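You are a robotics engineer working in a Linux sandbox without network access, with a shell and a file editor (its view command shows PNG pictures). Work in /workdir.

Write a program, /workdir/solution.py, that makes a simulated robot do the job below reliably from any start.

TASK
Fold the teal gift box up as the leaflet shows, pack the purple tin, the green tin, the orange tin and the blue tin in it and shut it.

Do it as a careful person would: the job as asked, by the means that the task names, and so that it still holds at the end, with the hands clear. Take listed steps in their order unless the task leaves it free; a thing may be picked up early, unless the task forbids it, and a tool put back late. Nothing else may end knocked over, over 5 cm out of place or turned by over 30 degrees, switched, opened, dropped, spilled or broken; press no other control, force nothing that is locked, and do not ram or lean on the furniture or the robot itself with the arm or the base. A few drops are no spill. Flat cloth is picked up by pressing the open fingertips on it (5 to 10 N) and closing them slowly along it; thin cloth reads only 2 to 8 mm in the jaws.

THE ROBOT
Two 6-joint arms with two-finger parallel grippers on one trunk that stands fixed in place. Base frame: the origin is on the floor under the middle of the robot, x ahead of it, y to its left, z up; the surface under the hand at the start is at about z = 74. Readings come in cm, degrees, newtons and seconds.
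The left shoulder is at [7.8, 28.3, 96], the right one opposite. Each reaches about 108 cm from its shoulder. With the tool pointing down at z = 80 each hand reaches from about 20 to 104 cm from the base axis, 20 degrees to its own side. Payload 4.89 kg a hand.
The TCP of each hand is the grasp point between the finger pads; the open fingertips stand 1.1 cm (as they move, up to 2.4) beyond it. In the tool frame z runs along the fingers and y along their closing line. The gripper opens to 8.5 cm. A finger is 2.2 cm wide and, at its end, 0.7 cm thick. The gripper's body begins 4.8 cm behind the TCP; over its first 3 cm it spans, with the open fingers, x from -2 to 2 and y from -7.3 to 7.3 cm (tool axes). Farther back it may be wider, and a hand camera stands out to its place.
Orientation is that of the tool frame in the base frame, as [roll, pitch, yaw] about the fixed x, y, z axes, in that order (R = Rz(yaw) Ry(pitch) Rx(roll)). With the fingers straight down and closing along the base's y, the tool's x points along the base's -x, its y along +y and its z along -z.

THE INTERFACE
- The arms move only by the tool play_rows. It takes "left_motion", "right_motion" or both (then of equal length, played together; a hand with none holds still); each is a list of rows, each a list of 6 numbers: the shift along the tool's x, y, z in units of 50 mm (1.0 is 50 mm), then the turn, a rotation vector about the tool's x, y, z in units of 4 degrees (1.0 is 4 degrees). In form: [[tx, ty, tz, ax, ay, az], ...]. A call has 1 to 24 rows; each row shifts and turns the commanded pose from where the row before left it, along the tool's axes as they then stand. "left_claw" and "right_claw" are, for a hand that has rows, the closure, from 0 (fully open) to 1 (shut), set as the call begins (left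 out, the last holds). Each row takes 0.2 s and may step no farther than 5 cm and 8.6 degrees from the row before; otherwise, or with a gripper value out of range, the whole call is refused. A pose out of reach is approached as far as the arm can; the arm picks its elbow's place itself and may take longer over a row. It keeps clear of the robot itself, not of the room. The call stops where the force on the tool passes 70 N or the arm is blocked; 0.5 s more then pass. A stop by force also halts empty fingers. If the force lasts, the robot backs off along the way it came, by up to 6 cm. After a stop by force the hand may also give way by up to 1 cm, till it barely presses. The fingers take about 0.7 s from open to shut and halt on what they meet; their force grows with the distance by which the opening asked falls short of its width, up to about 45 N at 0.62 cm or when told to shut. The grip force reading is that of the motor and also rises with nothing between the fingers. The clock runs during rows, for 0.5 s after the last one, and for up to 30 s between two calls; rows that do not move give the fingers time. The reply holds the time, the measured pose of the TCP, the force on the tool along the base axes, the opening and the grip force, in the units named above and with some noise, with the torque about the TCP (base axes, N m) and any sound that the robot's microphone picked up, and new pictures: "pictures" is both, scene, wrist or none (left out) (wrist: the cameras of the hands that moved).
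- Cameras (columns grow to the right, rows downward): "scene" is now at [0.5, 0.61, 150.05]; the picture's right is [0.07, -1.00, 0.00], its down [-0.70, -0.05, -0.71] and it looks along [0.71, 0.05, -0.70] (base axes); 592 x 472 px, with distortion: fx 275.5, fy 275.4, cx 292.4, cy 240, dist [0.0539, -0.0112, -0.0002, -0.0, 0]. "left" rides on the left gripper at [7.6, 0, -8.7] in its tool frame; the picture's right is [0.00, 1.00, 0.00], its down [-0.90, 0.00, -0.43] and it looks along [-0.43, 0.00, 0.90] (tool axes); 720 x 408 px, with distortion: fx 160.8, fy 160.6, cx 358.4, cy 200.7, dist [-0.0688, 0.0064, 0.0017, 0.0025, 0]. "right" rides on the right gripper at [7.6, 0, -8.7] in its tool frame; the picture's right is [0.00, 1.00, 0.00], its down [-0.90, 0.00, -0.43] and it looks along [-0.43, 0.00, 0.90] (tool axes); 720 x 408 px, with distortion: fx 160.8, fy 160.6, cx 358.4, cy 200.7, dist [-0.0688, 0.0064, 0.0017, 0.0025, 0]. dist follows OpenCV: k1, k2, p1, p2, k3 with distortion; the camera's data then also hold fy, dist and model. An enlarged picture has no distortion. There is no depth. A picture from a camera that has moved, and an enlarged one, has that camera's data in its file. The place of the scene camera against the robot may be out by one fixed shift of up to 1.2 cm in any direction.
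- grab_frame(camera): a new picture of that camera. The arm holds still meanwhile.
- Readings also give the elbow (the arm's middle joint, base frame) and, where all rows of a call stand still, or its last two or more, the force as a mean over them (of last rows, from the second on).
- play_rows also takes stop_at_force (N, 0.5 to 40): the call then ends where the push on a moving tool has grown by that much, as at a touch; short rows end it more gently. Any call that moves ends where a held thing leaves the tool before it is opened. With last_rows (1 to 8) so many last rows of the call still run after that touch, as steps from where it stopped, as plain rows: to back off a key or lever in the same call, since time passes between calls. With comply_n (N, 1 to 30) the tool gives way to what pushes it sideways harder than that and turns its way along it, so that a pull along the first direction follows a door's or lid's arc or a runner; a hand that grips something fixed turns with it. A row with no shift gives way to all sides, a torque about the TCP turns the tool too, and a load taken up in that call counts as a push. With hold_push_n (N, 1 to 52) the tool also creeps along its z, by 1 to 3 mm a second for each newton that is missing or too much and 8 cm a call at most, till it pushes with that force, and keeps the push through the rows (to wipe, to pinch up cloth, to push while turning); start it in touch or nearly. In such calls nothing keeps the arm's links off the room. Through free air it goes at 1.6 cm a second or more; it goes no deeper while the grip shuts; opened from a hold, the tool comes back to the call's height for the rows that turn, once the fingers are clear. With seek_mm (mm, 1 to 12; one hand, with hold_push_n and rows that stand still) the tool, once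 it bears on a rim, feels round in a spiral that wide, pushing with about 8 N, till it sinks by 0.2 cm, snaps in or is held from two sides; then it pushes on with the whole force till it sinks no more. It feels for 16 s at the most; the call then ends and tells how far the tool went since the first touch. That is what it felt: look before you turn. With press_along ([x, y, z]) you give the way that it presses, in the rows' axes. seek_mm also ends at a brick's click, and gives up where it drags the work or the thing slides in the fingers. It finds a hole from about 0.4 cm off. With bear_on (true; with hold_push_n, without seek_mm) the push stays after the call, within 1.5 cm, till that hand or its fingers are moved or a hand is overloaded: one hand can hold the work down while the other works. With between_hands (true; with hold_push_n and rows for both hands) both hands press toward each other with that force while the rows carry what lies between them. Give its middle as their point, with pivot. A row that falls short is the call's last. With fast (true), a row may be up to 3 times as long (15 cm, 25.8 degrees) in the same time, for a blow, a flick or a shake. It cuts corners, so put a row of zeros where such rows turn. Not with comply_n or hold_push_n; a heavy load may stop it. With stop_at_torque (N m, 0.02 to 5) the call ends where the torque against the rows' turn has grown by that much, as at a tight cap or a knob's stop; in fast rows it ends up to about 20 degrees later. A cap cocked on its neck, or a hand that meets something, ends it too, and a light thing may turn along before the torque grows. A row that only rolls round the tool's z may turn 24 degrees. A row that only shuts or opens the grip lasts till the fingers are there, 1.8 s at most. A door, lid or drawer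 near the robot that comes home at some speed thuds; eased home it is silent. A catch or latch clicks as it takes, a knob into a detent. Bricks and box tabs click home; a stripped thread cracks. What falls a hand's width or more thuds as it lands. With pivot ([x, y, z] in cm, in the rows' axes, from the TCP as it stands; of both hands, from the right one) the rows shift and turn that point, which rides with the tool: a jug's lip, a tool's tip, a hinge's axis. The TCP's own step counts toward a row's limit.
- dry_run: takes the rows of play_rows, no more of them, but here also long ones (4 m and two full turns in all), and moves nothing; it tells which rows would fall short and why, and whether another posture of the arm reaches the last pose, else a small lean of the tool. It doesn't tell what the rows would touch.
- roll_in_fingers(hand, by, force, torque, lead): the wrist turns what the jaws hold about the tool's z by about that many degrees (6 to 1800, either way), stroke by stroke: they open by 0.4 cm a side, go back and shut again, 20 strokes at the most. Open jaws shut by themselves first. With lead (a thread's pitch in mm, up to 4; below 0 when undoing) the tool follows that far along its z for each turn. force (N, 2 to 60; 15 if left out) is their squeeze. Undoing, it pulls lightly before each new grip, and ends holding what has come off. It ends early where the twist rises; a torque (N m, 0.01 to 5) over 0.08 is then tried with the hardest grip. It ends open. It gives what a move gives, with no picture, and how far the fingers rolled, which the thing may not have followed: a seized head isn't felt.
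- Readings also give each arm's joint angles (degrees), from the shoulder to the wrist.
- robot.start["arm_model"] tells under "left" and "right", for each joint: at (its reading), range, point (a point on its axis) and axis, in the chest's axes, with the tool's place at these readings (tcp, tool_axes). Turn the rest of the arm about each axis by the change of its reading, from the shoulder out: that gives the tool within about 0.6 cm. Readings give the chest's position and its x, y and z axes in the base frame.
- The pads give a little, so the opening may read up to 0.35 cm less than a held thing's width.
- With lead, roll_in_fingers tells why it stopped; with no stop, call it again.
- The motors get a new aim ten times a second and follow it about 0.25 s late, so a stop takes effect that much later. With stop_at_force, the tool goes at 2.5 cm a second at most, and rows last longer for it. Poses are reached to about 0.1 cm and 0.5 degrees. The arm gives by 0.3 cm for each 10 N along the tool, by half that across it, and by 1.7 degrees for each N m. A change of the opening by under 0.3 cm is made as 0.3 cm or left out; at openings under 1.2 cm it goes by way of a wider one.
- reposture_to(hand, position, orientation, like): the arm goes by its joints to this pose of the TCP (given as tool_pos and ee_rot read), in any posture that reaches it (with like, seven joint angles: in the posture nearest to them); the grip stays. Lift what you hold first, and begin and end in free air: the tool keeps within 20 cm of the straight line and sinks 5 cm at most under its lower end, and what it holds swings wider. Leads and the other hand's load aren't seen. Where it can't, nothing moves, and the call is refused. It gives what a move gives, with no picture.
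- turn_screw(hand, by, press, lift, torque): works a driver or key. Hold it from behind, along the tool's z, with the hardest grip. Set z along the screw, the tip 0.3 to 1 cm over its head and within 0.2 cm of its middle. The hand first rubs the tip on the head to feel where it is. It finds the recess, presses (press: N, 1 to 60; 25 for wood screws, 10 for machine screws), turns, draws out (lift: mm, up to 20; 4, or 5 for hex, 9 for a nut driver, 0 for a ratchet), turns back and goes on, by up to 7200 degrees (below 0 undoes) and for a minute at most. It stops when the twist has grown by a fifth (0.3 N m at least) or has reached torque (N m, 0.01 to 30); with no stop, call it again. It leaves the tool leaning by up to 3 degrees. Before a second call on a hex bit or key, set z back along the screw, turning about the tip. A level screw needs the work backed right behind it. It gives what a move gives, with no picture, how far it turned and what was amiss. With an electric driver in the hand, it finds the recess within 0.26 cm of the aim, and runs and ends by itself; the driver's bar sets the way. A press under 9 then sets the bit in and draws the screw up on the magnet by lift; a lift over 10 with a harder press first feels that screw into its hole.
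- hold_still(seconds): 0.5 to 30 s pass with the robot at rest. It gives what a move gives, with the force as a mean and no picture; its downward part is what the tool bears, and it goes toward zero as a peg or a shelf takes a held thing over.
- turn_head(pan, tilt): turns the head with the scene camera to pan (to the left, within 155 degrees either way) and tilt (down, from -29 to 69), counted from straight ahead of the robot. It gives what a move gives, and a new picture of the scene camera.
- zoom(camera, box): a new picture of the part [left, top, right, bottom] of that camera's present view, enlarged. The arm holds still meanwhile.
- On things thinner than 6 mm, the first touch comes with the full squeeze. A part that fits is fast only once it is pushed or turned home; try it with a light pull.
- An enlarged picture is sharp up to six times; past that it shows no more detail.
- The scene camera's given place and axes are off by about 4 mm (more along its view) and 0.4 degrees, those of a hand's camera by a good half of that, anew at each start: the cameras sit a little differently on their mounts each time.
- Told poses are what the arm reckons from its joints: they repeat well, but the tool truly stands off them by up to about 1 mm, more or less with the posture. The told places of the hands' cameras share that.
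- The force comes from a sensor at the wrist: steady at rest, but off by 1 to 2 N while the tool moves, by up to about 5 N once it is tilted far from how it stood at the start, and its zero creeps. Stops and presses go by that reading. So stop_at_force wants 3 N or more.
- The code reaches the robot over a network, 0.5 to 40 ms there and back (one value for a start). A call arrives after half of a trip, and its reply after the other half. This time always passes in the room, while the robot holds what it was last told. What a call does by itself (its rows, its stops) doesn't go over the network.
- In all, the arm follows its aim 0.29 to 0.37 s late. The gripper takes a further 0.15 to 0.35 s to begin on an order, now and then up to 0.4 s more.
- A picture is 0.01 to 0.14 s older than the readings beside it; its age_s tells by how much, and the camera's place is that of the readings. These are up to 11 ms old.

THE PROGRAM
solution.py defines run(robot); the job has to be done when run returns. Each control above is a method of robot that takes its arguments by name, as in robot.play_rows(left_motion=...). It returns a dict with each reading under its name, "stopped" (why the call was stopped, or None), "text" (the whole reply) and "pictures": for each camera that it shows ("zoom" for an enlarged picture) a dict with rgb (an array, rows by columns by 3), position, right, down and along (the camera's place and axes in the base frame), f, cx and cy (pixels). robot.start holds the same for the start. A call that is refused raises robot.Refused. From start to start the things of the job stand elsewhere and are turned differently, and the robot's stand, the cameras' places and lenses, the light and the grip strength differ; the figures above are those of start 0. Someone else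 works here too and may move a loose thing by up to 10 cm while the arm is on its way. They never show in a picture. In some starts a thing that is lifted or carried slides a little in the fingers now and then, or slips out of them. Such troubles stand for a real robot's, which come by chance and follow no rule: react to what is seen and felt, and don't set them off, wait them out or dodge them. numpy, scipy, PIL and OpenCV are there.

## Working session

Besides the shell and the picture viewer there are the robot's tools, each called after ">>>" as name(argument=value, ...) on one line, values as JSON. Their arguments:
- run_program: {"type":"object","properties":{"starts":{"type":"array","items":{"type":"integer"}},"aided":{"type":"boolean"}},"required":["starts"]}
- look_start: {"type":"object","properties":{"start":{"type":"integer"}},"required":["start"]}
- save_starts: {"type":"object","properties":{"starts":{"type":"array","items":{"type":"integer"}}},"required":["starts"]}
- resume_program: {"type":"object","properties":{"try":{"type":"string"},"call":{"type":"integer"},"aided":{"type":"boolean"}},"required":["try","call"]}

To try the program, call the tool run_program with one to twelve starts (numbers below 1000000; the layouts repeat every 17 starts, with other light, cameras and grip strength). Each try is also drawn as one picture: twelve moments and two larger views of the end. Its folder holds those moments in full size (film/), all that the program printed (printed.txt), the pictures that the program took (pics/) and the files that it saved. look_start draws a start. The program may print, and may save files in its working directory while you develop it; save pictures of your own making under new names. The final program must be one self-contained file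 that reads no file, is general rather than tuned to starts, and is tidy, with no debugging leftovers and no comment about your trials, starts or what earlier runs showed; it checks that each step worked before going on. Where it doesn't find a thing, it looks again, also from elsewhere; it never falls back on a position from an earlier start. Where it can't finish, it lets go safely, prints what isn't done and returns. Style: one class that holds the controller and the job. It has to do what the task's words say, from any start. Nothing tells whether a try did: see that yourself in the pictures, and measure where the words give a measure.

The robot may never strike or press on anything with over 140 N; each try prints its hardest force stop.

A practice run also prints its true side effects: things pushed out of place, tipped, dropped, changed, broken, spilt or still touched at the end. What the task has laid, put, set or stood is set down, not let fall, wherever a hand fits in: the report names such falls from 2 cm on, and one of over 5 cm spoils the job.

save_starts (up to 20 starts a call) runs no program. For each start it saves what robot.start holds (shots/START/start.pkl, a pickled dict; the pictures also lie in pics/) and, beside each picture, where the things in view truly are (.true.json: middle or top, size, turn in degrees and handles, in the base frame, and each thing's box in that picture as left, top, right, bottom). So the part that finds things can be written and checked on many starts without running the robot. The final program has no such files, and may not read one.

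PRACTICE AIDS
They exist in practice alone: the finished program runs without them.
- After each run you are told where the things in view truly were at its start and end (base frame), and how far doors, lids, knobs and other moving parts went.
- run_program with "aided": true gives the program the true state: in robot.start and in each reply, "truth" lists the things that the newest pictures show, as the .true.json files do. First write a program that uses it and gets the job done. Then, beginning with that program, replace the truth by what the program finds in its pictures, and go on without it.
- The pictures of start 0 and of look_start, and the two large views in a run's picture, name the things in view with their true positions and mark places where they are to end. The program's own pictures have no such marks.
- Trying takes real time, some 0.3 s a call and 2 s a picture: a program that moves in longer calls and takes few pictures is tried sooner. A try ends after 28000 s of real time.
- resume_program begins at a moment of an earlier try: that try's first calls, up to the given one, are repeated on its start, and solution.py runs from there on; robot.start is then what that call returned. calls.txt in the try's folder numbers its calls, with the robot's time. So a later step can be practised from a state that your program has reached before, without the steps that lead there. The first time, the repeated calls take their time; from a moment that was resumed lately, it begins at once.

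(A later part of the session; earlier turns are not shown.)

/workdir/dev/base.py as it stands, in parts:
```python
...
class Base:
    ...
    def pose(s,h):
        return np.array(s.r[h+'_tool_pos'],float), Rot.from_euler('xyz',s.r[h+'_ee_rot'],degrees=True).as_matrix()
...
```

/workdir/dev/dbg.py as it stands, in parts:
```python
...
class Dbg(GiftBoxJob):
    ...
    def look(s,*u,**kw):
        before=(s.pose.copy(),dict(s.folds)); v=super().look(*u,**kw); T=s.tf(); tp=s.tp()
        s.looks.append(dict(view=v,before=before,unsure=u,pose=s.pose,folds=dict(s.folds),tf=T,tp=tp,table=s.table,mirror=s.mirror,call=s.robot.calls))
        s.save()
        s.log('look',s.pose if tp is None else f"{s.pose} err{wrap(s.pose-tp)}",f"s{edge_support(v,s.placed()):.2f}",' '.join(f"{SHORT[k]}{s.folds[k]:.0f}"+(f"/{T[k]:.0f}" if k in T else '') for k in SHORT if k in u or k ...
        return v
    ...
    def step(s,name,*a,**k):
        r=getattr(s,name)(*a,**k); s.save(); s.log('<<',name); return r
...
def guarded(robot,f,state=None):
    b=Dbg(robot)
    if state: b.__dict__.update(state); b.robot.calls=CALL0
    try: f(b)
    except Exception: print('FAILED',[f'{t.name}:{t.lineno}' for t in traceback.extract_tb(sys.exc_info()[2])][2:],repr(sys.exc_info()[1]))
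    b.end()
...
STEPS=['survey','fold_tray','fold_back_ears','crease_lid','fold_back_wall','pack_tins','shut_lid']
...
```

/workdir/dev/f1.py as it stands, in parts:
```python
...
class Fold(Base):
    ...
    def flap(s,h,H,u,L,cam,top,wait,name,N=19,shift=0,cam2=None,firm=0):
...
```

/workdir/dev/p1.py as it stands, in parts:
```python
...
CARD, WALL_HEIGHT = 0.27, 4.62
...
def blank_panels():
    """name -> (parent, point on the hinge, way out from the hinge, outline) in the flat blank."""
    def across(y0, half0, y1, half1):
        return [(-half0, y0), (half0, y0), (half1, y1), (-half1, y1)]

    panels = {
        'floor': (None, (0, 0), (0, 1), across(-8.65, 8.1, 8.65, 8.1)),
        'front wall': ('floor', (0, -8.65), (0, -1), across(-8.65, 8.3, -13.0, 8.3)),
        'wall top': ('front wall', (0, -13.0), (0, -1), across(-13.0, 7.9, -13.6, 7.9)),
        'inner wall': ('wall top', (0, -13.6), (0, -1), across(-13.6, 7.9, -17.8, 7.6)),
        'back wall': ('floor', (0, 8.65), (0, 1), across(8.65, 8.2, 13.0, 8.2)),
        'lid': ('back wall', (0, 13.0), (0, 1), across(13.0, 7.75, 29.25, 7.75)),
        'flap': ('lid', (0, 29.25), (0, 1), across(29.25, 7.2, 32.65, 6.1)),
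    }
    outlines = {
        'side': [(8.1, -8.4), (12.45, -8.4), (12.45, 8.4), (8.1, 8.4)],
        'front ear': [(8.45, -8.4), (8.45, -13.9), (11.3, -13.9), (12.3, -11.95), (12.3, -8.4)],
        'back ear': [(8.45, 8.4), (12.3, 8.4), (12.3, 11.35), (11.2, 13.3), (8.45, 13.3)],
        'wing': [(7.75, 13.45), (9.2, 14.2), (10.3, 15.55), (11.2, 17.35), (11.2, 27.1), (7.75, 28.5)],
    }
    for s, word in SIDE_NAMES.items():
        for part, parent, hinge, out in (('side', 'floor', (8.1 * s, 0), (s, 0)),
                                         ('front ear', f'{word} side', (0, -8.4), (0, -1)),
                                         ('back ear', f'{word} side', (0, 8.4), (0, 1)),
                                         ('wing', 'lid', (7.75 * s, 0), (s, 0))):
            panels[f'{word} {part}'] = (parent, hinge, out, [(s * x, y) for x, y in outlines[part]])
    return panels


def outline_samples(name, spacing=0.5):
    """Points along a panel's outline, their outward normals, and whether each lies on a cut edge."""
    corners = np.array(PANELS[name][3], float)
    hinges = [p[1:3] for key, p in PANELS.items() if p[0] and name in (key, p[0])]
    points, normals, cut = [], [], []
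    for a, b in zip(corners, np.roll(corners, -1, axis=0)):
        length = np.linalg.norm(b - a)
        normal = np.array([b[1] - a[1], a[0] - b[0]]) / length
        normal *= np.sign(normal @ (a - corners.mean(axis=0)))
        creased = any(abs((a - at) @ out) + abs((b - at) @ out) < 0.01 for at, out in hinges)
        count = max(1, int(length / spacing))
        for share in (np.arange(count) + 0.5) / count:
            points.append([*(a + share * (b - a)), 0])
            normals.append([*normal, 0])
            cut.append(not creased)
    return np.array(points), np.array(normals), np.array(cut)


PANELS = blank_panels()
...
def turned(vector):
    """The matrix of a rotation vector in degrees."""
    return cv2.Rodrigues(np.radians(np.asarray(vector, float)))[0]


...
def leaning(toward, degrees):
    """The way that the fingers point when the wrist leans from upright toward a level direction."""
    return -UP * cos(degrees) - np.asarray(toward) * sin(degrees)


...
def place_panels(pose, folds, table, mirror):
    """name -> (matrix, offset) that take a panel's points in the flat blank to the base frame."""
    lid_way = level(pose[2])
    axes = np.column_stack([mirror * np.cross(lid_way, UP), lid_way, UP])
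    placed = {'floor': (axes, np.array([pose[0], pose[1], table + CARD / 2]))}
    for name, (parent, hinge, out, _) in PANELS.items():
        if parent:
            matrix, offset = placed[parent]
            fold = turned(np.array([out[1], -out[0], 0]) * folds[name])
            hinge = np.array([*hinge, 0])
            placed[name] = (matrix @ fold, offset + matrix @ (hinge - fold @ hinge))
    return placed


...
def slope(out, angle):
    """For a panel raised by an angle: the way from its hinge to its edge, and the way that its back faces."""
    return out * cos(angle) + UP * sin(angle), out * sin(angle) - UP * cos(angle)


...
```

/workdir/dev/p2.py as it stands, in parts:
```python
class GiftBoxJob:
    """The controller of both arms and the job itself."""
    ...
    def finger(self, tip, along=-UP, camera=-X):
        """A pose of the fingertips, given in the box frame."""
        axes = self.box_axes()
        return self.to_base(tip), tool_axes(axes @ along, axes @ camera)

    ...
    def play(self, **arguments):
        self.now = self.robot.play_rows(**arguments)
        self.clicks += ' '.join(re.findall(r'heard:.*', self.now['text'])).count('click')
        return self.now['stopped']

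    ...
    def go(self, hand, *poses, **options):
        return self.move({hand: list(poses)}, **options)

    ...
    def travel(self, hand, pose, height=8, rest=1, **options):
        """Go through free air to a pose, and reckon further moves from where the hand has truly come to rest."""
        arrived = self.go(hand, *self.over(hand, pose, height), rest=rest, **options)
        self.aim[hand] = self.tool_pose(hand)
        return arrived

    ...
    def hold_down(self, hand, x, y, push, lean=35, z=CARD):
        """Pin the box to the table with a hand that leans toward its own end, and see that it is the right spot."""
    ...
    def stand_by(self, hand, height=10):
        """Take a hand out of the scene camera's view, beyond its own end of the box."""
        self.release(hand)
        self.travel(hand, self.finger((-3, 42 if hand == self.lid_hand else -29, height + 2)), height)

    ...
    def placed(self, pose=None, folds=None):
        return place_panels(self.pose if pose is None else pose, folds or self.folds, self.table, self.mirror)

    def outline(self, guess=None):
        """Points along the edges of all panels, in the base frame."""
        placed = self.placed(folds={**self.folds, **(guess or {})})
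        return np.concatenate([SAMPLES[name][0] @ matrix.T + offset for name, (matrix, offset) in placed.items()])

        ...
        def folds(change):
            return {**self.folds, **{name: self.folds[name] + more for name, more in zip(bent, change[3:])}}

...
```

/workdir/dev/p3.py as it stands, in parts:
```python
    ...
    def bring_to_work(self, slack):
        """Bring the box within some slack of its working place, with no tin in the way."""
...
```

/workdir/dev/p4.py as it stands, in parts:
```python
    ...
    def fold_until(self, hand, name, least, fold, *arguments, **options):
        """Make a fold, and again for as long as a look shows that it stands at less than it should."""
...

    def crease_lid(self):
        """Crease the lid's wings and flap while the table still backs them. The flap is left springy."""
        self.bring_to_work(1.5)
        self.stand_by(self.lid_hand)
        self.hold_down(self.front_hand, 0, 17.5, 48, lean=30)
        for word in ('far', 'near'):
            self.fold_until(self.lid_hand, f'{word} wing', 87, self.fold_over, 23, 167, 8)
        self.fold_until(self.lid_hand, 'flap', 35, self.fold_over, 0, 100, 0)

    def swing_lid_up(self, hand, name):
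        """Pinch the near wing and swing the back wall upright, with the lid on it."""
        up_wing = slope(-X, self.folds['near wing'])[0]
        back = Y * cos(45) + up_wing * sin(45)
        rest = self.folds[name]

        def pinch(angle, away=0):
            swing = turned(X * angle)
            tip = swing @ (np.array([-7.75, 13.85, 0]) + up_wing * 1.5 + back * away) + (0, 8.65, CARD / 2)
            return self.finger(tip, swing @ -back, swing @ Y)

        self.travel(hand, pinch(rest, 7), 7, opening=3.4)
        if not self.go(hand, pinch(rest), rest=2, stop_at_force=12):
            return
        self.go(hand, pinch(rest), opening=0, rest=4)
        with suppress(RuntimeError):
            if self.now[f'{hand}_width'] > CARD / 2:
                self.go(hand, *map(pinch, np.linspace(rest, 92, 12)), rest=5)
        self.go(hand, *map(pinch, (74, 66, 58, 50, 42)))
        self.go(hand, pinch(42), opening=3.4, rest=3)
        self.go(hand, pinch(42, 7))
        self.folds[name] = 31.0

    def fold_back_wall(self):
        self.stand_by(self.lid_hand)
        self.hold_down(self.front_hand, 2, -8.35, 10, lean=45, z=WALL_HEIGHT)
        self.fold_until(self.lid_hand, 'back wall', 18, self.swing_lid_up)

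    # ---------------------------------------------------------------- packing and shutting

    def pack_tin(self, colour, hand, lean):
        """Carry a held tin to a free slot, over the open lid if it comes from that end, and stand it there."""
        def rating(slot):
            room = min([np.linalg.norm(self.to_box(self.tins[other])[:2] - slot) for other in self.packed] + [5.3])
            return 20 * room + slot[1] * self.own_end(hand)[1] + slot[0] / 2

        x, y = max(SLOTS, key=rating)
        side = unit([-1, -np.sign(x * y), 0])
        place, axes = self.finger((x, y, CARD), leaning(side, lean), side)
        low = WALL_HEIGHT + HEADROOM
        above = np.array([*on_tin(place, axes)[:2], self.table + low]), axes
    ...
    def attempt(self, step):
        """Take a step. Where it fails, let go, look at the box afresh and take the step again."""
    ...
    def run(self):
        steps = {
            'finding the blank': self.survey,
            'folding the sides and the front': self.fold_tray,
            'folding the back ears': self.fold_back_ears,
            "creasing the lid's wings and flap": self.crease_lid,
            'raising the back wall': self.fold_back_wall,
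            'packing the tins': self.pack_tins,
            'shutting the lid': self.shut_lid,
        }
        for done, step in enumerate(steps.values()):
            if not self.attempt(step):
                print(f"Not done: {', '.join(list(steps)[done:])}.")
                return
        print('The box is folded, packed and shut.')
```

```bash
cd /workdir
mkdir -p dev/old/v7; cp dev/p[1-5].py dev/old/v7/; cat dev/p2.py
```

```text
class GiftBoxJob:
    """The controller of both arms and the job itself."""

    def __init__(self, robot):
        self.robot = robot
        self.now = robot.start
        self.aim = {hand: self.tool_pose(hand) for hand in HANDS}
        self.opening = {hand: self.now[f'{hand}_width'] for hand in HANDS}
        self.holding_down = {}
        self.scene = None
        self.scene_fix = np.zeros(6)
        self.table = 74.0
        self.edge = None
        self.pose = None
        self.mirror = 1
        self.lid_hand, self.front_hand = HANDS
        self.folds = dict.fromkeys(PANELS, 0.0)
        self.tins = {}
        self.not_at = {colour: [] for colour in TIN_HUES}
        self.packed = set()
        self.carried = {}
        self.misses = 0
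        self.random = np.random.default_rng(0)
        self.clicks = 0

    # ---------------------------------------------------------------- moving

    def tool_pose(self, hand):
        axes = Rotation.from_euler('xyz', self.now[f'{hand}_ee_rot'], degrees=True).as_matrix()
        return np.array(self.now[f'{hand}_tool_pos'], float), axes

    def tip(self, hand):
        """Where the point between the fingertips is, in the base frame."""
        position, axes = self.tool_pose(hand)
        return position + axes[:, 2] * finger_reach(self.opening[hand])

    def force(self, hand):
        """The force on a hand, along the box's axes."""
        return np.array(self.now.get(f'{hand}_mean force', self.now[f'{hand}_ft_force'])) @ self.box_axes()

    def box_axes(self):
        lid_way = level(self.pose[2])
        return np.column_stack([self.mirror * np.cross(lid_way, UP), lid_way, UP])

    def to_base(self, point):
        return np.array([*self.pose[:2], self.table]) + self.box_axes() @ point

    def to_box(self, point):
        return (point - np.array([*self.pose[:2], self.table])) @ self.box_axes()

    def depth(self, point):
        """How far behind the table's edge a point lies."""
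        return point[:2] @ self.edge[0][:2] - self.edge[1]

    def finger(self, tip, along=-UP, camera=-X):
        """A pose of the fingertips, given in the box frame."""
        axes = self.box_axes()
        return self.to_base(tip), tool_axes(axes @ along, axes @ camera)

    def own_end(self, hand):
        return Y if hand == self.lid_hand else -Y

    def play(self, **arguments):
        self.now = self.robot.play_rows(**arguments)
        self.clicks += ' '.join(re.findall(r'heard:.*', self.now['text'])).count('click')
        return self.now['stopped']

    def move(self, paths, opening=None, step=4.5, turn=8.0, rest=0, carrying=False, **options):
        """Lead fingertips through poses (hand -> list). False if a touch or a lost load ended it."""
        self.opening.update(dict.fromkeys(paths, opening) if opening is not None else {})
        options.update({f'{hand}_claw': 1 - opening / FULL_OPENING for hand in paths if opening is not None})
        paths = {hand: [within_reach(hand, *pose) for pose in poses] for hand, poses in paths.items()}
        ahead = [{hand: (tip - axes[:, 2] * finger_reach(self.opening[hand]), axes)
                  for hand, (tip, axes) in zip(paths, poses)} for poses in zip(*paths.values())]
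        ahead += ahead[-1:] * rest
        for _ in range(30):
            ahead = in_steps(self.aim, ahead, step, turn)
            batch = ahead[:24]
            rows = {f'{hand}_motion': as_rows([self.aim[hand]] + [poses[hand] for poses in batch]) for hand in paths}
            stopped = self.play(**rows, **options)
            if stopped or 'out of reach' in self.now['text']:
                self.aim.update({hand: self.tool_pose(hand) for hand in (HANDS if stopped else paths)})
                if stopped and ('as much as was asked' in stopped or carrying and 'left the tool' in stopped):
                    return False
                reason = stopped or 'a pose is out of reach'
                for hand, push in self.holding_down.items():
                    self.bear(hand, push)
                if 'left the tool' not in reason:
                    raise RuntimeError(reason)
                row = re.search(r'row (\d+)', stopped)
                ahead = ahead[min(int(row.group(1)), len(batch)) - 1 if row else 0:]
                continue
            self.aim.update(batch[-1])
            ahead = ahead[24:]
            if not ahead:
                return True
        raise RuntimeError('a move is stopped again and again')

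    def go(self, hand, *poses, **options):
        return self.move({hand: list(poses)}, **options)

    def aimed_tip(self, hand):
        position, axes = self.aim[hand]
        return position + axes[:, 2] * finger_reach(self.opening[hand]), axes

    def shift(self, hand, by, **options):
        tip, axes = self.aimed_tip(hand)
        return self.go(hand, (tip + by, axes), **options)

    def drawn_in(self, point):
        """A point, brought forward if it lies near whatever stands at the back of the table."""
        return point - max(0, self.depth(point) - 30) * self.edge[0] if self.edge else point

    def over(self, hand, pose, height):
        """The poses that lead up to a height, across, and down to a pose."""
        ends = [(np.array([*tip[:2], max(tip[2], self.table + height)]), axes)
                for tip, axes in (self.aimed_tip(hand), pose)]
        return [ends[0], *[(self.drawn_in(tip), axes) for tip, axes in ends], ends[1], pose]

    def travel(self, hand, pose, height=8, rest=1, **options):
        """Go through free air to a pose, and reckon further moves from where the hand has truly come to rest."""
        arrived = self.go(hand, *self.over(hand, pose, height), rest=rest, **options)
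        self.aim[hand] = self.tool_pose(hand)
        return arrived

    def touch_down(self, hand, depth, **options):
        """Lower a hand slowly until it bears on something. False if it doesn't."""
        return not self.shift(hand, -UP * depth, step=0.2, stop_at_force=4, **options)

    def wait(self, seconds):
        self.now = self.robot.hold_still(seconds=seconds)

    def bear(self, hand, push):
        down = self.aim[hand][1].T @ -UP
        self.play(**{f'{hand}_motion': [[0.0] * 6] * 6}, hold_push_n=push, bear_on=True, press_along=down.tolist())

    def descend(self, hand, pose, height, opening):
        """Travel to above a pose, and come down to it feeling for anything in the way."""
        self.travel(hand, self.over(hand, pose, height)[-2], height, opening=opening)
        if not self.go(hand, pose, rest=2, stop_at_force=12):
            raise RuntimeError(f'the {hand} hand meets something on its way down')

    def hold_down(self, hand, x, y, push, lean=35, z=CARD):
        """Pin the box to the table with a hand that leans toward its own end, and see that it is the right spot."""
        own = self.own_end(hand)
        spot = np.array([x, y, z + 0.15]) + PAD_HALF_WIDTH * (UP * sin(lean) - own * cos(lean))
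        self.release(hand)
        self.descend(hand, self.finger(spot, leaning(own, lean), own), 9, 4.5)
        self.bear(hand, push)
        self.holding_down[hand] = push
        self.look()
        if np.linalg.norm(self.to_box(self.tip(hand)) - spot) > 1.5:
            raise RuntimeError('the box has been moved')

    def release(self, hand):
        if self.holding_down.pop(hand, None):
            self.aim[hand] = self.tool_pose(hand)
            self.shift(hand, UP * 4, rest=1)
            self.aim[hand] = self.tool_pose(hand)

    def stand_by(self, hand, height=10):
        """Take a hand out of the scene camera's view, beyond its own end of the box."""
        self.release(hand)
        self.travel(hand, self.finger((-3, 42 if hand == self.lid_hand else -29, height + 2)), height)

    def park(self, *hands):
        for hand in hands:
            self.release(hand)
        rests = {hand: (np.array([42, 58 if hand == 'left' else -58, self.table + 28]), tool_axes(-UP, -X))
                 for hand in hands}
        if any(np.linalg.norm(self.tip(hand) - rests[hand][0]) > 1 for hand in hands):
            self.move({hand: self.over(hand, pose, 20) for hand, pose in rests.items()})

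    # ---------------------------------------------------------------- seeing

    def picture(self, reply, fix=None):
        view = dict(next(iter(reply['pictures'].values())))
        view['position'] = np.array(view['position'], float)
        view['axes'] = np.array([view['right'], view['down'], view['along']], float)
        return view if fix is None else remounted(view, fix)

    def turn_head(self, pan, tilt):
        self.now = self.robot.turn_head(pan=pan, tilt=tilt)
        self.scene = self.picture(self.now)

    def zoom(self, camera, whole, points, fix=None):
        """An enlarged picture of the part of a camera's view `whole` that holds these points."""
        pixels = project(whole if fix is None else remounted(whole, fix), points)
        size = np.array(whole['rgb'].shape[1::-1])
        half = size / 2 * np.clip((np.ptp(pixels, axis=0) / size).max(), 1 / 8, 1)
        middle = np.clip((pixels.min(axis=0) + pixels.max(axis=0)) / 2, half, size - half)
        box = [int(value) for value in (*(middle - half), *(middle + half))]
        return self.picture(self.robot.zoom(camera=camera, box=box), fix)

    def placed(self, pose=None, folds=None):
        return place_panels(self.pose if pose is None else pose, folds or self.folds, self.table, self.mirror)

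    def outline(self, guess=None):
        """Points along the edges of all panels, in the base frame."""
        placed = self.placed(folds={**self.folds, **(guess or {})})
        return np.concatenate([SAMPLES[name][0] @ matrix.T + offset for name, (matrix, offset) in placed.items()])

    def view_box(self, margin=3, guesses=()):
        outline = np.concatenate([self.outline(guess)[::3] for guess in (None, *guesses[::5])])
        points = np.concatenate([outline + margin * way for way in (X, -X, Y, -Y, 2 * UP)])
        return {**self.zoom('scene', self.scene, points, self.scene_fix), 'arms': self.arm_balls()}

    def arm_balls(self):
        """Balls (middle, radius) that hold the hands and forearms."""
        balls = []
        for hand in HANDS:
            tip, axes = self.tip(hand), self.tool_pose(hand)[1]
            balls += [(tip - axes[:, 2] * back, min(3 + 0.6 * back, 8)) for back in range(0, 28, 3)]
            balls.append((tip + axes @ HAND_SHAPE[-1][:3], 3))
            balls += [(middle, 12) for middle in np.linspace(tip - 33 * axes[:, 2], self.now[f'{hand}_elbow'], 8)]
        return balls

    def fit_box(self, view, reaches=(1.2, 0.7, 0.4, 0.35)):
        """Fit the box's pose, and the folds that are neither flat nor locked square, to a picture."""
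        bent = [name for name, angle in self.folds.items() if angle not in (0, 90)]

        def folds(change):
            return {**self.folds, **{name: self.folds[name] + more for name, more in zip(bent, change[3:])}}

        change = fit_edges(lambda c: [(view, self.placed(self.pose + c[:3], folds(c)))],
                           [2, 2, 4] + [1.5] * len(bent), reaches)
        self.pose, self.folds = self.pose + change[:3], folds(change)
        return edge_support(view, self.placed())

    def agreement(self, view, guess, reach):
        """How well a picture agrees with the model, if some folds stand as guessed."""
        found, lacking = count_edges(view, self.placed(folds={**self.folds, **guess}), reach)
        return found - 0.7 * lacking

    def gauge(self, view, name):
        """Set a fold to the angle at which the model agrees best with a picture.

        A far panel shows nearly the same outline flat and upright, so there what the hand has felt counts for more.
        """
        angles, trust = np.arange(0, 115, 3.0), 0.25 if name in ('far side', 'far wing') else 0.04
        scores = [self.agreement(view, {name: angle}, 0.22) - trust * abs(angle - self.folds[name]) for angle in angles]
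        self.folds[name] = angles[np.convolve(np.pad(scores, 1, 'edge'), [1, 2, 1], 'valid').argmax()]

    def look(self, *unsure, guesses=(), astray=False):
        """Find the box's pose anew. Measure the folds named, and choose among guesses at linked folds."""
        pose, folds, fits = self.pose, self.folds, []
        for margin in (3, 14, 25)[astray:]:
            self.pose, self.folds = pose, dict(folds)
            view = self.view_box(margin, guesses)
            if margin > 3:
                self.pose, _ = match_silhouette(view, folds, self.table, self.mirror, pose, margin,
                                                pose[2] + np.arange(-2 * margin, 2 * margin + 1, 2))
                view = self.view_box(3, guesses)
            support = self.fit_box(view)
            if guesses:
                self.folds.update(max(guesses, key=lambda guess: self.agreement(view, guess, 0.55)))
                support = self.fit_box(view)
            if unsure:
                for name in unsure:
                    self.gauge(view, name)
                support = self.fit_box(view, (0.5, 0.35))
            fits.append((support, margin, self.pose, self.folds, view))
            if support > 0.7:
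                break
        support, _, self.pose, self.folds, view = max(fits)
        if support < 0.45:
            self.pose, self.folds = pose, folds
            raise RuntimeError("the box isn't seen")
        return view

    def survey(self):
        """Find the blank and the table's edge, and share out the work between the hands."""
        self.park(*HANDS)
        for pan, tilt in ((0, 45), (35, 45), (-35, 45), (0, 30), (0, 60)):
            self.turn_head(pan, tilt)
            self.pose, score = match_silhouette(self.scene, self.folds, self.table, self.mirror,
                                                level(pan) * 75, 40, np.arange(0, 360, 4))
            if score > 0.65:
                break
        else:
            raise RuntimeError("the blank isn't seen")
        self.fit_box(self.view_box(), (2.0, 1.2, 0.7))
        self.calibrate()
        self.scene = self.picture(self.robot.grab_frame(camera='scene'))
        self.edge = find_table_edge(remounted(self.scene, self.scene_fix), self.pose, self.table)
        if self.edge is None:
            raise RuntimeError("the table's edge isn't seen")
        self.mirror = 1 if np.cross(level(self.pose[2]), UP) @ self.edge[0] > 0 else -1
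        self.lid_hand, self.front_hand = HANDS[::self.mirror]

    def calibrate(self):
        """Feel the table's height, and correct the scene camera by a hand camera's views of the blank."""
        hand = hand_for(self.pose)
        middle = self.to_base((0, 0, 0))
        self.travel(hand, (middle + UP * 2.5, tool_axes(-UP, -X)), 16, opening=0)
        if not self.touch_down(hand, 5):
            raise RuntimeError("the table isn't felt")
        self.shift(hand, -0.4 * UP, step=0.2, rest=2)
        self.table = self.tip(hand)[2] - CARD
        views = []
        for side, along in ((Y, 5), (Y, -9), (-Y, 0)):
            tip = np.array([middle[0] - 3, middle[1] + along, self.table + 13])
            if side[1] < 0:
                self.go(hand, (tip, tool_axes(-UP, -X)))
            self.travel(hand, (tip, tool_axes(-UP, side)), 6)
            views.append(self.picture(self.robot.grab_frame(camera=hand)))
        self.go(hand, (tip, tool_axes(-UP, -X)))
        self.park(hand)
        scene = self.view_box()
        self.pose, _ = match_silhouette(scene, self.folds, self.table, self.mirror, self.pose, 12,
                                        self.pose[2] + np.arange(-30, 31, 2))

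        def scenes(change):
            placed = self.placed(self.pose + change[:3])
            return [(remounted(scene, change[3:9]), placed)] + [(remounted(v, change[9:]), placed) for v in views]

        change = fit_edges(scenes, [3, 3, 4] + [0.8] * 3 + [0.4] * 3 + [0.25] * 6, (3, 2, 1, 0.6, 0.35, 0.35))
        if min(edge_support(*pair) for pair in scenes(change)) < 0.35:
            raise RuntimeError("the cameras disagree about the blank")
        self.pose, self.scene_fix = self.pose + change[:3], self.scene_fix + change[3:9]
```

```bash
cd /workdir/dev; sed -n 230,290p p3.py; cat p5.py; echo ------; cat dbg.py; echo ------; cat rfull.py; echo -----; cat st2.py; echo ----; cat lg.sh v.sh
```

```text
        return np.array([*way[:2], wrap(way[2])])

    def sliding_spot(self, places):
        """The first of some places along the blank where a finger has the table under it."""
        for y in places:
            x = np.clip(WORK_DEPTH - self.depth(self.to_base((0, y, 0))), -3, 4)
            if self.depth(self.to_base((x, y, 0))) > 2.5:
                break
        return x, y

    def slide_blank(self, way):
        """Slide the blank some of the way under two fingertips, which go further as they slip on it."""
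        start, way = self.pose, way * (1.25, 1.25, 1.4)
        length = np.linalg.norm(way[:2]) + 0.42 * abs(way[2])
        shares = np.linspace(0, min(1, 12 / length), int(min(length, 12) / 0.7) + 2)
        flat = not any(self.folds.values())
        spots = {self.front_hand: self.sliding_spot((-11, -5) if flat else (-3,)),
                 self.lid_hand: self.sliding_spot((26, 21, 16) if flat else (21, 16))}

        def fingers(shares, z):
            paths = {hand: [] for hand in spots}
            for share in shares:
                self.pose = start + share * way
                for hand, spot in spots.items():
                    paths[hand].append(self.finger((*spot, z)))
            return paths

        pressing = CARD - 6 / ARM_STIFFNESS
        self.move({hand: self.over(hand, path[0], 8) for hand, path in fingers([0], 6).items()}, opening=0)
        if self.move(fingers([0], 1.2), stop_at_force=12):
            self.move(fingers([0], pressing), step=0.6, rest=1)
            with suppress(RuntimeError):
                self.move(fingers(shares[1:], pressing))
        self.park(*HANDS)
        self.look(astray=True)

    def bring_to_work(self, slack):
        """Bring the box within some slack of its working place, with no tin in the way."""
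        for _ in range(15):
            way = self.way_to_go()
            if abs(self.depth(self.to_base((0, 23, 0))) - self.depth(self.pose) - 0.45) < 2.1 * slack:
                way[2] = 0
            there = not way[2] and abs(self.depth(self.pose) - WORK_DEPTH) < slack and np.linalg.norm(way) < 5 * slack
            if there and self.holding_down:
                return
            self.park(*HANDS)
            if self.clear_the_way():
                self.look()
            elif there:
                return
            else:
                self.slide_blank(way)
        raise RuntimeError("the blank doesn't slide to its working place")


def run(robot):
    GiftBoxJob(robot).run()
------


import pickle, time, traceback, sys
np.set_printoptions(precision=2, floatmode='fixed', suppress=True, linewidth=250)
SHORT={'near side':'nS','far side':'fS','near front ear':'nFe','far front ear':'fFe','front wall':'FW','wall top':'WT','inner wall':'IW','near back ear':'nBe','far back ear':'fBe','near wing':'nW','far wing':'fW','flap':'fl','back wall':'BW','lid':'lid'}
LOG=open('log.txt','w')
def say(*a): print(*a,file=LOG,flush=True)
class Spy:
    def __init__(s,robot):
        s.r=robot; s.truth={}; s.fresh=set(); s.calls=0; s.start=robot.start; s.Refused=robot.Refused; s.take(robot.start)
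    def take(s,r):
        s.fresh=set()
        for t in r.get('truth',[]) or []:
            k=t['name'].replace('teal gift box ',''); s.truth[k]=t; s.fresh.add(k)
        return r
    def __getattr__(s,k):
        def call(**a):
            s.calls+=1; r=s.take(getattr(s.r,k)(**a))
            if r.get('stopped') and 'as much as' not in r['stopped']: say('   STOP',s.calls,r['stopped'][11:62])
            if 'heard' in r['text']: say('   ',re.findall('heard.*',r['text']))
            if 'out of reach' in r['text']: say('   ',re.findall('.*out of reach.*',r['text']))
            return r
        return call
class Dbg(GiftBoxJob):
    verbose=()
    def __init__(s,robot):
        super().__init__(Spy(robot)); s.looks=[]
    def tf(s):
        T=s.robot.truth; out={}
        for k in SHORT:
            n=k.replace('near','left' if s.mirror>0 else 'right').replace('far','right' if s.mirror>0 else 'left').replace(' wing',' lid wing').replace('flap','lid flap')
            if n in T: out[k]=T[n]['now']
        return out
    def tp(s):
        t=s.robot.truth.get('teal gift box'); return None if t is None else np.array([*t['centre'][:2],t['yaw']+90])
    last={}
    def ta(s,every=False):
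        T=s.tf(); out=' '.join(f"{SHORT[k]}{v:.0f}" for k,v in T.items() if (abs(v)>1.5 if every else abs(v-s.last.get(k,0))>1.5))
        Dbg.last={k:(v if abs(v-s.last.get(k,0))>1.5 else s.last.get(k,0)) for k,v in T.items()}; return out
    def log(s,*a): say(f"[{s.robot.calls} {s.now['clock']:.0f}s]",*a)
    def save(s):
        st={k:v for k,v in s.__dict__.items() if k not in('robot','now','looks','verbose')}; st['scene']={**st['scene'],'rgb':np.zeros((472,592,0),np.uint8)}
        pickle.dump(st,open(f'state{s.robot.calls}.pkl','wb'))
    def look(s,*u,**kw):
        before=(s.pose.copy(),dict(s.folds)); v=super().look(*u,**kw); T=s.tf(); tp=s.tp()
        s.looks.append(dict(view=v,before=before,unsure=u,pose=s.pose,folds=dict(s.folds),tf=T,tp=tp,table=s.table,mirror=s.mirror,call=s.robot.calls))
        s.save()
        s.log('look',s.pose if tp is None else f"{s.pose} err{wrap(s.pose-tp)}",f"s{edge_support(v,s.placed()):.2f}",' '.join(f"{SHORT[k]}{s.folds[k]:.0f}"+(f"/{T[k]:.0f}" if k in T else '') for k in SHORT if k in u or k in (kw.get('guesses') or [{}])[0] or abs(s.folds[k]-T.get(k,s.folds[k]))>9))
        return v
    def move(s,paths,**k):
        r=super().move(paths,**k)
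        f=sys._getframe(1); names=[]
        while f: names.append(f.f_code.co_name); f=f.f_back
        hit=[n for n in names if n in s.verbose]
        if hit and k.get('rest'):
            for h in paths: s.log(h[0],'tip',s.to_box(s.tip(h)),'F',s.force(h),f"w{s.now[h+'_width']:.2f}",s.ta())
        return r
    def step(s,name,*a,**k):
        r=getattr(s,name)(*a,**k); s.save(); s.log('<<',name); return r
    def attempt(s,step):
        r=super().attempt(step); s.save(); s.log('<<',step.__name__,r); return r
    def let_go(s):
        e=sys.exc_info(); s.log('TROUBLE',[f'{t.name}:{t.lineno}' for t in traceback.extract_tb(e[2])][1:],repr(e[1])[:150]); super().let_go()
    def end(s):
        pickle.dump(s.looks,open('looks.pkl','wb')); s.log('end',s.ta(True)); print(s.ta(True))
def guarded(robot,f,state=None):
    b=Dbg(robot)
    if state: b.__dict__.update(state); b.robot.calls=CALL0
    try: f(b)
    except Exception: print('FAILED',[f'{t.name}:{t.lineno}' for t in traceback.extract_tb(sys.exc_info()[2])][2:],repr(sys.exc_info()[1]))
    b.end()
def _pick(s,c):
    r=GiftBoxJob.pick_tin(s,c); s.log('pick',c,s.tins[c][:2],r,r and s.now[r[0]+'_width']); return r
Dbg.pick_tin=_pick
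def _crack(s,*a,**k):
    r=GiftBoxJob.crack(s,*a,**k); s.log('crack','FAIL' if r is None else f"felt {(r-a[1])@a[2]:.2f}",'F',s.force(a[0])); return r
Dbg.crack=_crack
def _wait(s,t):
    GiftBoxJob.wait(s,t); h=[h for h in HANDS if h not in s.holding_down][0]
    if s.verbose: s.log('held',t,'F',s.force(h),s.ta())
Dbg.wait=_wait
STEPS=['survey','fold_tray','fold_back_ears','crease_lid','fold_back_wall','pack_tins','shut_lid']

def _tin(s,c):
    old=s.tins.get(c); r=GiftBoxJob.look_for_tin(s,c); t=s.robot.truth.get(c+' tin')
    if old is None or np.linalg.norm(r-old)>1.2 or (t and np.linalg.norm(r[:2]-t['centre'][:2])>.8): s.log('tin',c,r[:2],'true',t and t['centre'])
    return r
Dbg.look_for_tin=_tin
def _slide(s,w):
    s.log('slide',w); GiftBoxJob.slide_blank(s,w)
Dbg.slide_blank=_slide

_ft=find_tin; SC=[]
def find_tin(v,c,*a):
    r=_ft(v,c,*a); SC.append((c[0]+('h' if v['position'][2]<130 else 's'),round(r[1],2))); return r
_end=Dbg.end
def _e(s): s.log('scores',' '.join(f'{a}{b}' for a,b in SC if b>.2)); _end(s)
Dbg.end=_e

def _ex(s,h,c):
    f=GiftBoxJob.examine_tin(s,h,c); t=s.robot.truth.get(c+' tin')
    s.log('examine',c,None if f is None else (s.to_box(s.tins[c]),f),'err',t and s.tins[c]+1.1*UP-t['centre']); return f
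Dbg.examine_tin=_ex
def _cg(s,h,c,p,g):
    r=GiftBoxJob.choose_grip(s,h,c,p,g)
    if r[0]!=15: s.log('grip',p,round(heading_of(r[1][:,0])),r[0])
    return r
Dbg.choose_grip=_cg
def _dw(s,h,p):
    GiftBoxJob.draw_from_walls(s,h,p); s.log('drawn',s.to_box(p),'tip',s.to_box(s.tip(h)),'F',s.force(h))
Dbg.draw_from_walls=_dw
------
def _play(s,**a):
    fr=sys._getframe(1); n=[]
    while fr: n.append(fr.f_code.co_name); fr=fr.f_back
    return GiftBoxJob.play(s,**a,pictures='scene' if 'roll_inner_wall' in n and s.to_box(s.tip(s.front_hand))[2]<1.8 else 'none')
Dbg.play=_play
def run(robot):
    def f(b):
        b.verbose=('raise_front','roll_inner_wall')
        b.run()
    guarded(robot,f)
-----
import sys,pickle,numpy as np
exec(open('lk.py').read().split("if __name__")[0])
run,base,call=sys.argv[1],sys.argv[2],int(sys.argv[3])
st=pickle.load(open(f'/workdir/runs/{run}/state{base}.pkl','rb'))
L=[L for L in loads(run) if L['call']==call][0]
st.update(pose=L['pose'],folds=L['folds'],before=L['before'][0]); del st['aim']
pickle.dump(st,open(f'/workdir/runs/{run}/state{call}.pkl','wb'))
----
#!/bin/bash
grep -v "left the tool" /workdir/runs/$1/log.txt | sed -E 's/err\[[^]]*\]//; s/  +/ /g; s/\[ /[/g' | cut -c1-${2:-120}
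#!/bin/bash
# v.sh STEPS PRESS dy dz   (resume 105_start337 call 92)
cd /workdir/dev
cat > r.py <<EOT
def run(robot):
    def f(s):
        s.now=robot.start
        s.aim={h:s.tool_pose(h) for h in HANDS}
        s.opening[s.front_hand]=0
        s.pose=np.array([71.1,7.0-($3),270.5]); s.table=73.92+($4)
        s.verbose=('raise2',)
        raise2(s,$1,$2)
    guarded(robot,f,STATE)
EOT
./mk.sh p1.py p2.py p3.py p4.py dbg.py state.py x1.py r.py
```

```bash
cd /workdir/dev; python3 - <<'E'
import re
def sub(f,a,b):
    s=open(f).read(); assert s.count(a)==1,(f,a,s.count(a)); open(f,'w').write(s.replace(a,b))
sub('p1.py','''    """name -> (parent, point on the hinge, way out from the hinge, outline) in the flat blank."""
''','''    """name -> (parent, point on the hinge, way out from the hinge, outline) in the flat blank.

    The floor and the back wall have no parent: either can rise from the table about the crease between them.
    """
''')
sub('p1.py',"'floor': (None, (0, 0), (0, 1),","'floor': (None, (0, 8.65), (0, -1),")
sub('p1.py',"'back wall': ('floor', (0, 8.65)","'back wall': (None, (0, 8.65)")
sub('p1.py',"if p[0] and name in (key, p[0])]","if name in (key, p[0])]")
sub('p1.py','''    placed = {'floor': (axes, np.array([pose[0], pose[1], table + CARD / 2]))}
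    for name, (parent, hinge, out, _) in PANELS.items():
        if parent:
            matrix, offset = placed[parent]
            fold = turned(np.array([out[1], -out[0], 0]) * folds[name])
            hinge = np.array([*hinge, 0])
            placed[name] = (matrix @ fold, offset + matrix @ (hinge - fold @ hinge))
''','''    flat, placed = (axes, np.array([pose[0], pose[1], table + CARD / 2])), {}
    for name, (parent, hinge, out, _) in PANELS.items():
        matrix, offset = placed.get(parent, flat)
        fold = turned(np.array([out[1], -out[0], 0]) * folds[name])
        hinge = np.array([*hinge, 0])
        placed[name] = (matrix @ fold, offset + matrix @ (hinge - fold @ hinge))
''')
s=open('p4.py').read()
a=s.index('    def crease_lid(self):'); b=s.index('    # ---------------------------------------------------------------- packing and shutting')
s=s[:a]+'''    def swing_lid_up(self, hand, name):
        """Hook one pad under the flap and swing the back wall upright, with the lid on it."""
        rest, lid, flap = self.folds[name], self.folds['lid'], self.folds['flap']

        def hook(wall, sag=0, by=(0, 0, 0)):
            along, behind = slope(Y, wall + lid + sag + flap)
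            crease = np.array([0, 8.65, CARD / 2]) + 4.35 * slope(Y, wall)[0] + 16.25 * slope(Y, wall + lid + sag)[0]
            return self.finger(crease + 2 * along + CARD / 2 * behind + 3.75 * slope(Y, 135)[0] + by, leaning(Y, 45))

        height = self.outline()[:, 2].max() - self.table + 4
        self.travel(hand, hook(rest, by=(0, 3, -0.2)), height, opening=7.5)
        self.go(hand, hook(rest, by=(0, 0.2, -0.2)), step=1, rest=1)
        self.go(hand, *[hook(wall, 10) for wall in np.linspace(rest, 86, 12)], step=2.5, rest=5)
        self.go(hand, *map(hook, np.linspace(86, 30, 8)), hook(30, by=(0, 5, 3)), step=3)
        self.folds[name] = 33.0

    def fold_back_wall(self):
        """Turn the flap up a little to have something to lift the lid by, and raise the back wall with it."""
        if self.folds['flap'] < 24:
            self.bring_to_work(1.5)
            self.stand_by(self.lid_hand)
            self.hold_down(self.front_hand, 0, 17.5, 48, lean=30)
            self.fold_until(self.lid_hand, 'flap', 24, self.fold_over, 0, 65, 0)
        self.stand_by(self.lid_hand)
        self.hold_down(self.front_hand, 0, -1.9, 25)
        self.fold_until(self.lid_hand, 'back wall', 18, self.swing_lid_up)

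    def crease_lid(self):
        """Lay the lid back, which tips the tray, and crease its wings and flap against the table."""
        self.stand_by(self.lid_hand, 18)
        self.folds.update({'floor': 25.0, 'back wall': 0.0, 'lid': 0.0})
        self.hold_down(self.front_hand, 0, 17.5, 48, lean=30)
        self.look('floor')
        for word in ('far', 'near'):
            self.fold_until(self.lid_hand, f'{word} wing', 87, self.fold_over, 23, 167, 8)
        self.fold_until(self.lid_hand, 'flap', 42, self.fold_over, 0, 100, 0)
        self.folds.update({'floor': 0.0, 'back wall': 28.0})
        self.hold_down(self.front_hand, 0, -1.9, 10)
        self.look('back wall')

'''+s[b:]
s=s.replace('''            "creasing the lid's wings and flap": self.crease_lid,
            'raising the back wall': self.fold_back_wall,
''','''            'raising the back wall': self.fold_back_wall,
            "creasing the lid's wings and flap": self.crease_lid,
''')
open('p4.py','w').write(s)
sub('dbg.py',"'fold_back_ears','crease_lid','fold_back_wall'","'fold_back_ears','fold_back_wall','crease_lid'")
E
cat > r.py <<'E'
def _play(s,**a):
    fr=sys._getframe(1); n=[]
    while fr: n.append(fr.f_code.co_name); fr=fr.f_back
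    return GiftBoxJob.play(s,**a,pictures='scene' if 'swing_lid_up' in n or 'hold_down' in n and 'crease_lid' in n else 'none')
Dbg.play=_play
def run(robot):
    def f(b):
        b.verbose=('swing_lid_up',)
        for k in STEPS[:3]:
            if not b.attempt(getattr(b,k)): return
        b.step('fold_back_wall'); b.step('crease_lid')
    guarded(robot,f)
E
./mk.sh p1.py p2.py p3.py p4.py dbg.py r.py; cat st.py
```

```text
import sys,pickle,base64,zlib,glob,numpy as np
st=pickle.load(open(f'/workdir/runs/{sys.argv[1]}/state{sys.argv[2]}.pkl','rb'))
st['scene']={k:v for k,v in st['scene'].items() if k!='truth'}
st['scene']['rgb']=np.zeros((472,592,3),np.uint8)
open('/workdir/dev/state.py','w').write(f"import base64,zlib\nSTATE=pickle.loads(zlib.decompress(base64.b64decode({base64.b64encode(zlib.compress(pickle.dumps(st)))!r})))\nCALL0={sys.argv[2]}\n")
```

>>> run_program(starts=[27,33], aided=true)

```text
start 27: the program ran to its end; ended at 491 s after 220 calls; force stops 0; side effects: wj box is still touched; picture: runs/146_start27/film.png
truly, at the start (base frame, cm): teal gift box middle [74.5, -9.8, 74.1], turned 9.0 degrees; purple tin middle [76.1, -33.7, 75.1], turned -42.0 degrees; teal gift box inside top [74.5, -9.6, 74.3], turned 9.0 degrees; green tin middle [87.7, 28.7, 75.1], turned 72.0 degrees; orange tin middle [87.8, -34.6, 75.1], turned 175.0 degrees; blue tin middle [90.6, 18.8, 75.1], turned -74.0 degrees; teal gift box left front ear middle [66.0, -22.2, 74.1], turned to -0.0 degrees (shut 90.0, open 0.0); teal gift box inner wall middle [76.8, -25.4, 74.1], turned to 0.0 degrees (shut 90.0, open 0.0); teal gift box wall top middle [76.5, -22.9, 74.1], turned to 0.0 degrees (shut 90.0, open 0.0); teal gift box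 front wall middle [76.1, -20.5, 74.1], turned to -0.0 degrees (shut 90.0, open 0.0); teal gift box left side middle [64.3, -11.3, 74.1], turned to 0.0 degrees (shut 90.0, open 0.0); teal gift box right front ear middle [86.3, -19.2, 74.1], turned to -0.0 degrees (shut 90.0, open 0.0); teal gift box right side middle [84.7, -8.2, 74.1], turned to 0.0 degrees (shut 90.0, open 0.0); teal gift box left back ear middle [62.7, -0.7, 74.1], turned to 0.0 degrees (shut 90.0, open 0.0)
truly, at the end (base frame, cm): teal gift box middle [71.9, -6.7, 74.1], turned 1.0 degrees; purple tin middle [76.1, -33.7, 75.1], turned -42.0 degrees; teal gift box inside top [71.9, -6.5, 74.3], turned 1.0 degrees; green tin middle [87.7, 28.7, 75.1], turned 72.0 degrees; orange tin middle [87.8, -34.6, 75.1], turned 175.0 degrees; blue tin middle [90.6, 18.8, 75.1], turned -74.0 degrees; teal gift box inner wall middle [72.0, -14.7, 76.3], turned to 88.9 degrees (shut 90.0, open 0.0); teal gift box wall top middle [72.0, -15.1, 78.5], turned to 90.1 degrees (shut 90.0, open 0.0); teal gift box front wall middle [72.0, -15.4, 76.3], turned to 89.3 degrees (shut 90.0, open 0.0); teal gift box left front ear middle [66.5, -15.1, 76.3], turned to 89.5 degrees (shut 90.0, open 0.0); teal gift box right front ear middle [77.5, -15.0, 76.3], turned to 89.5 degrees (shut 90.0, open 0.0); teal gift box left side middle [63.7, -6.8, 76.3], turned to 89.1 degrees (shut 90.0, open 0.0); teal gift box right side middle [80.1, -6.6, 76.3], turned to 89.1 degrees (shut 90.0, open 0.0); teal gift box left back ear middle [66.1, 1.7, 76.3], turned to 86.2 degrees (shut 90.0, open 0.0); teal gift box right back ear middle [77.6, 1.9, 76.3], turned to 85.0 degrees (shut 90.0, open 0.0); teal gift box back wall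 middle [71.8, 3.9, 75.1], turned to 25.5 degrees (shut 90.0, open 0.0)
truly, parts that move: teal gift box left front ear turns from 90 (shut) to 0 (open) degrees: -0 at the start, -12.7 to 161 on the way, 89.5 at the end; teal gift box inner wall turns from 90 (shut) to 0 (open) degrees: 0 at the start, 0 to 109.5 on the way, 88.9 at the end; teal gift box wall top turns from 90 (shut) to 0 (open) degrees: 0 at the start, 0 to 97.6 on the way, 90.1 at the end; teal gift box front wall turns from 90 (shut) to 0 (open) degrees: -0 at the start, -0.2 to 95 on the way, 89.3 at the end; teal gift box left side turns from 90 (shut) to 0 (open) degrees: 0 at the start, 0 to 140.4 on the way, 89.1 at the end; teal gift box right front ear turns from 90 (shut) to 0 (open) degrees: -0 at the start, -15.8 to 160.5 on the way, 89.5 at the end; teal gift box right side turns from 90 (shut) to 0 (open) degrees: 0 at the start, 0 to 141.6 on the way, 89.1 at the end; teal gift box left back ear turns from 90 (shut) to 0 (open) degrees: 0 at the start, -12.7 to 151 on the way, 86.2 at the end
nS89 fS89 nFe90 fFe90 FW89 WT90 IW89 nBe86 fBe85 nW98 fW97 fl50 BW26

start 33: the program ran to its end; ended at 627 s after 311 calls; force stops 0; side effects: wj box is still touched; picture: runs/146_start33/film.png
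truly, at the start (base frame, cm): teal gift box middle [72.5, 7.2, 74.1], turned 86.0 degrees; purple tin middle [65.1, -11.7, 75.1], turned 47.0 degrees; teal gift box inside top [72.4, 7.2, 74.3], turned 86.0 degrees; green tin middle [89.9, 27.4, 75.1], turned 61.0 degrees; orange tin middle [57.3, -17.6, 75.1], turned 119.0 degrees; blue tin middle [104.9, 23.8, 75.1], turned 132.0 degrees; teal gift box right lid wing middle [51.9, 18.2, 74.1], turned to 0.0 degrees (shut 90.0, open 0.0); teal gift box right back ear middle [62.6, 18.3, 74.1], turned to 0.0 degrees (shut 90.0, open 0.0); teal gift box left back ear middle [61.0, -2.2, 74.1], turned to 0.0 degrees (shut 90.0, open 0.0); teal gift box left side middle [71.7, -3.1, 74.1], turned to 0.0 degrees (shut 90.0, open 0.0); teal gift box lid middle [51.5, 8.9, 74.1], turned to -0.0 degrees (shut 90.0, open 0.0); teal gift box lid flap middle [41.7, 9.6, 74.1], turned to 0.0 degrees (shut 90.0, open 0.0); teal gift box left lid wing middle [50.5, -0.5, 74.1], turned to 0.0 degrees (shut 90.0, open 0.0); teal gift box left front ear middle [82.7, -3.9, 74.1], turned to -0.0 degrees (shut 90.0, open 0.0); teal gift box back wall middle [61.7, 8.0, 74.1], turned to -0.0 degrees (shut 90.0, open 0.0); teal gift box right side middle [73.3, 17.5, 74.1], turned to 0.0 degrees (shut 90.0, open 0.0)
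truly, at the end (base frame, cm): teal gift box middle [65.5, 7.4, 74.1], turned 136.0 degrees; purple tin middle [48.1, -29.8, 75.1], turned 35.0 degrees; teal gift box inside top [65.4, 7.2, 74.3], turned 136.0 degrees; green tin middle [89.9, 27.4, 75.1], turned 61.0 degrees; orange tin middle [39.5, -27.0, 75.1], turned 117.0 degrees; blue tin middle [104.9, 23.8, 75.1], turned 132.0 degrees; teal gift box inner wall middle [71.0, 13.1, 76.3], turned to 88.0 degrees (shut 90.0, open 0.0); teal gift box wall top middle [71.3, 13.3, 78.4], turned to 91.1 degrees (shut 90.0, open 0.0); teal gift box front wall middle [71.5, 13.6, 76.3], turned to 89.3 degrees (shut 90.0, open 0.0); teal gift box left front ear middle [75.2, 9.5, 76.3], turned to 89.5 degrees (shut 90.0, open 0.0); teal gift box left side middle [71.4, 1.7, 76.3], turned to 89.2 degrees (shut 90.0, open 0.0); teal gift box right front ear middle [67.4, 17.1, 76.3], turned to 89.5 degrees (shut 90.0, open 0.0); teal gift box right side middle [59.6, 13.1, 76.3], turned to 89.2 degrees (shut 90.0, open 0.0); teal gift box left back ear middle [63.7, -2.7, 76.3], turned to 86.7 degrees (shut 90.0, open 0.0); teal gift box right back ear middle [55.4, 5.2, 76.3], turned to 83.9 degrees (shut 90.0, open 0.0); teal gift box back wall middle [58.1, -0.2, 75.1], turned to 27.4 degrees (shut 90.0, open 0.0)
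truly, parts that move: teal gift box right lid wing turns from 90 (shut) to 0 (open) degrees: 0 at the start, 0 to 159.9 on the way, 95.2 at the end; teal gift box right back ear turns from 90 (shut) to 0 (open) degrees: 0 at the start, -14.9 to 147.2 on the way, 83.9 at the end; teal gift box left back ear turns from 90 (shut) to 0 (open) degrees: 0 at the start, -17.9 to 150.6 on the way, 86.7 at the end; teal gift box left side turns from 90 (shut) to 0 (open) degrees: 0 at the start, 0 to 142.3 on the way, 89.2 at the end; teal gift box lid turns from 90 (shut) to 0 (open) degrees: -0 at the start, -1 to 0.2 on the way, -1 at the end; teal gift box lid flap turns from 90 (shut) to 0 (open) degrees: 0 at the start, 0 to 94.1 on the way, 47.7 at the end; teal gift box left lid wing turns from 90 (shut) to 0 (open) degrees: 0 at the start, 0 to 161.4 on the way, 96.1 at the end; teal gift box left front ear turns from 90 (shut) to 0 (open) degrees: -0 at the start, -17.9 to 160.5 on the way, 89.5 at the end
nS89 fS89 nFe90 fFe90 FW89 WT91 IW88 nBe84 fBe87 nW95 fW96 fl48 BW27
```

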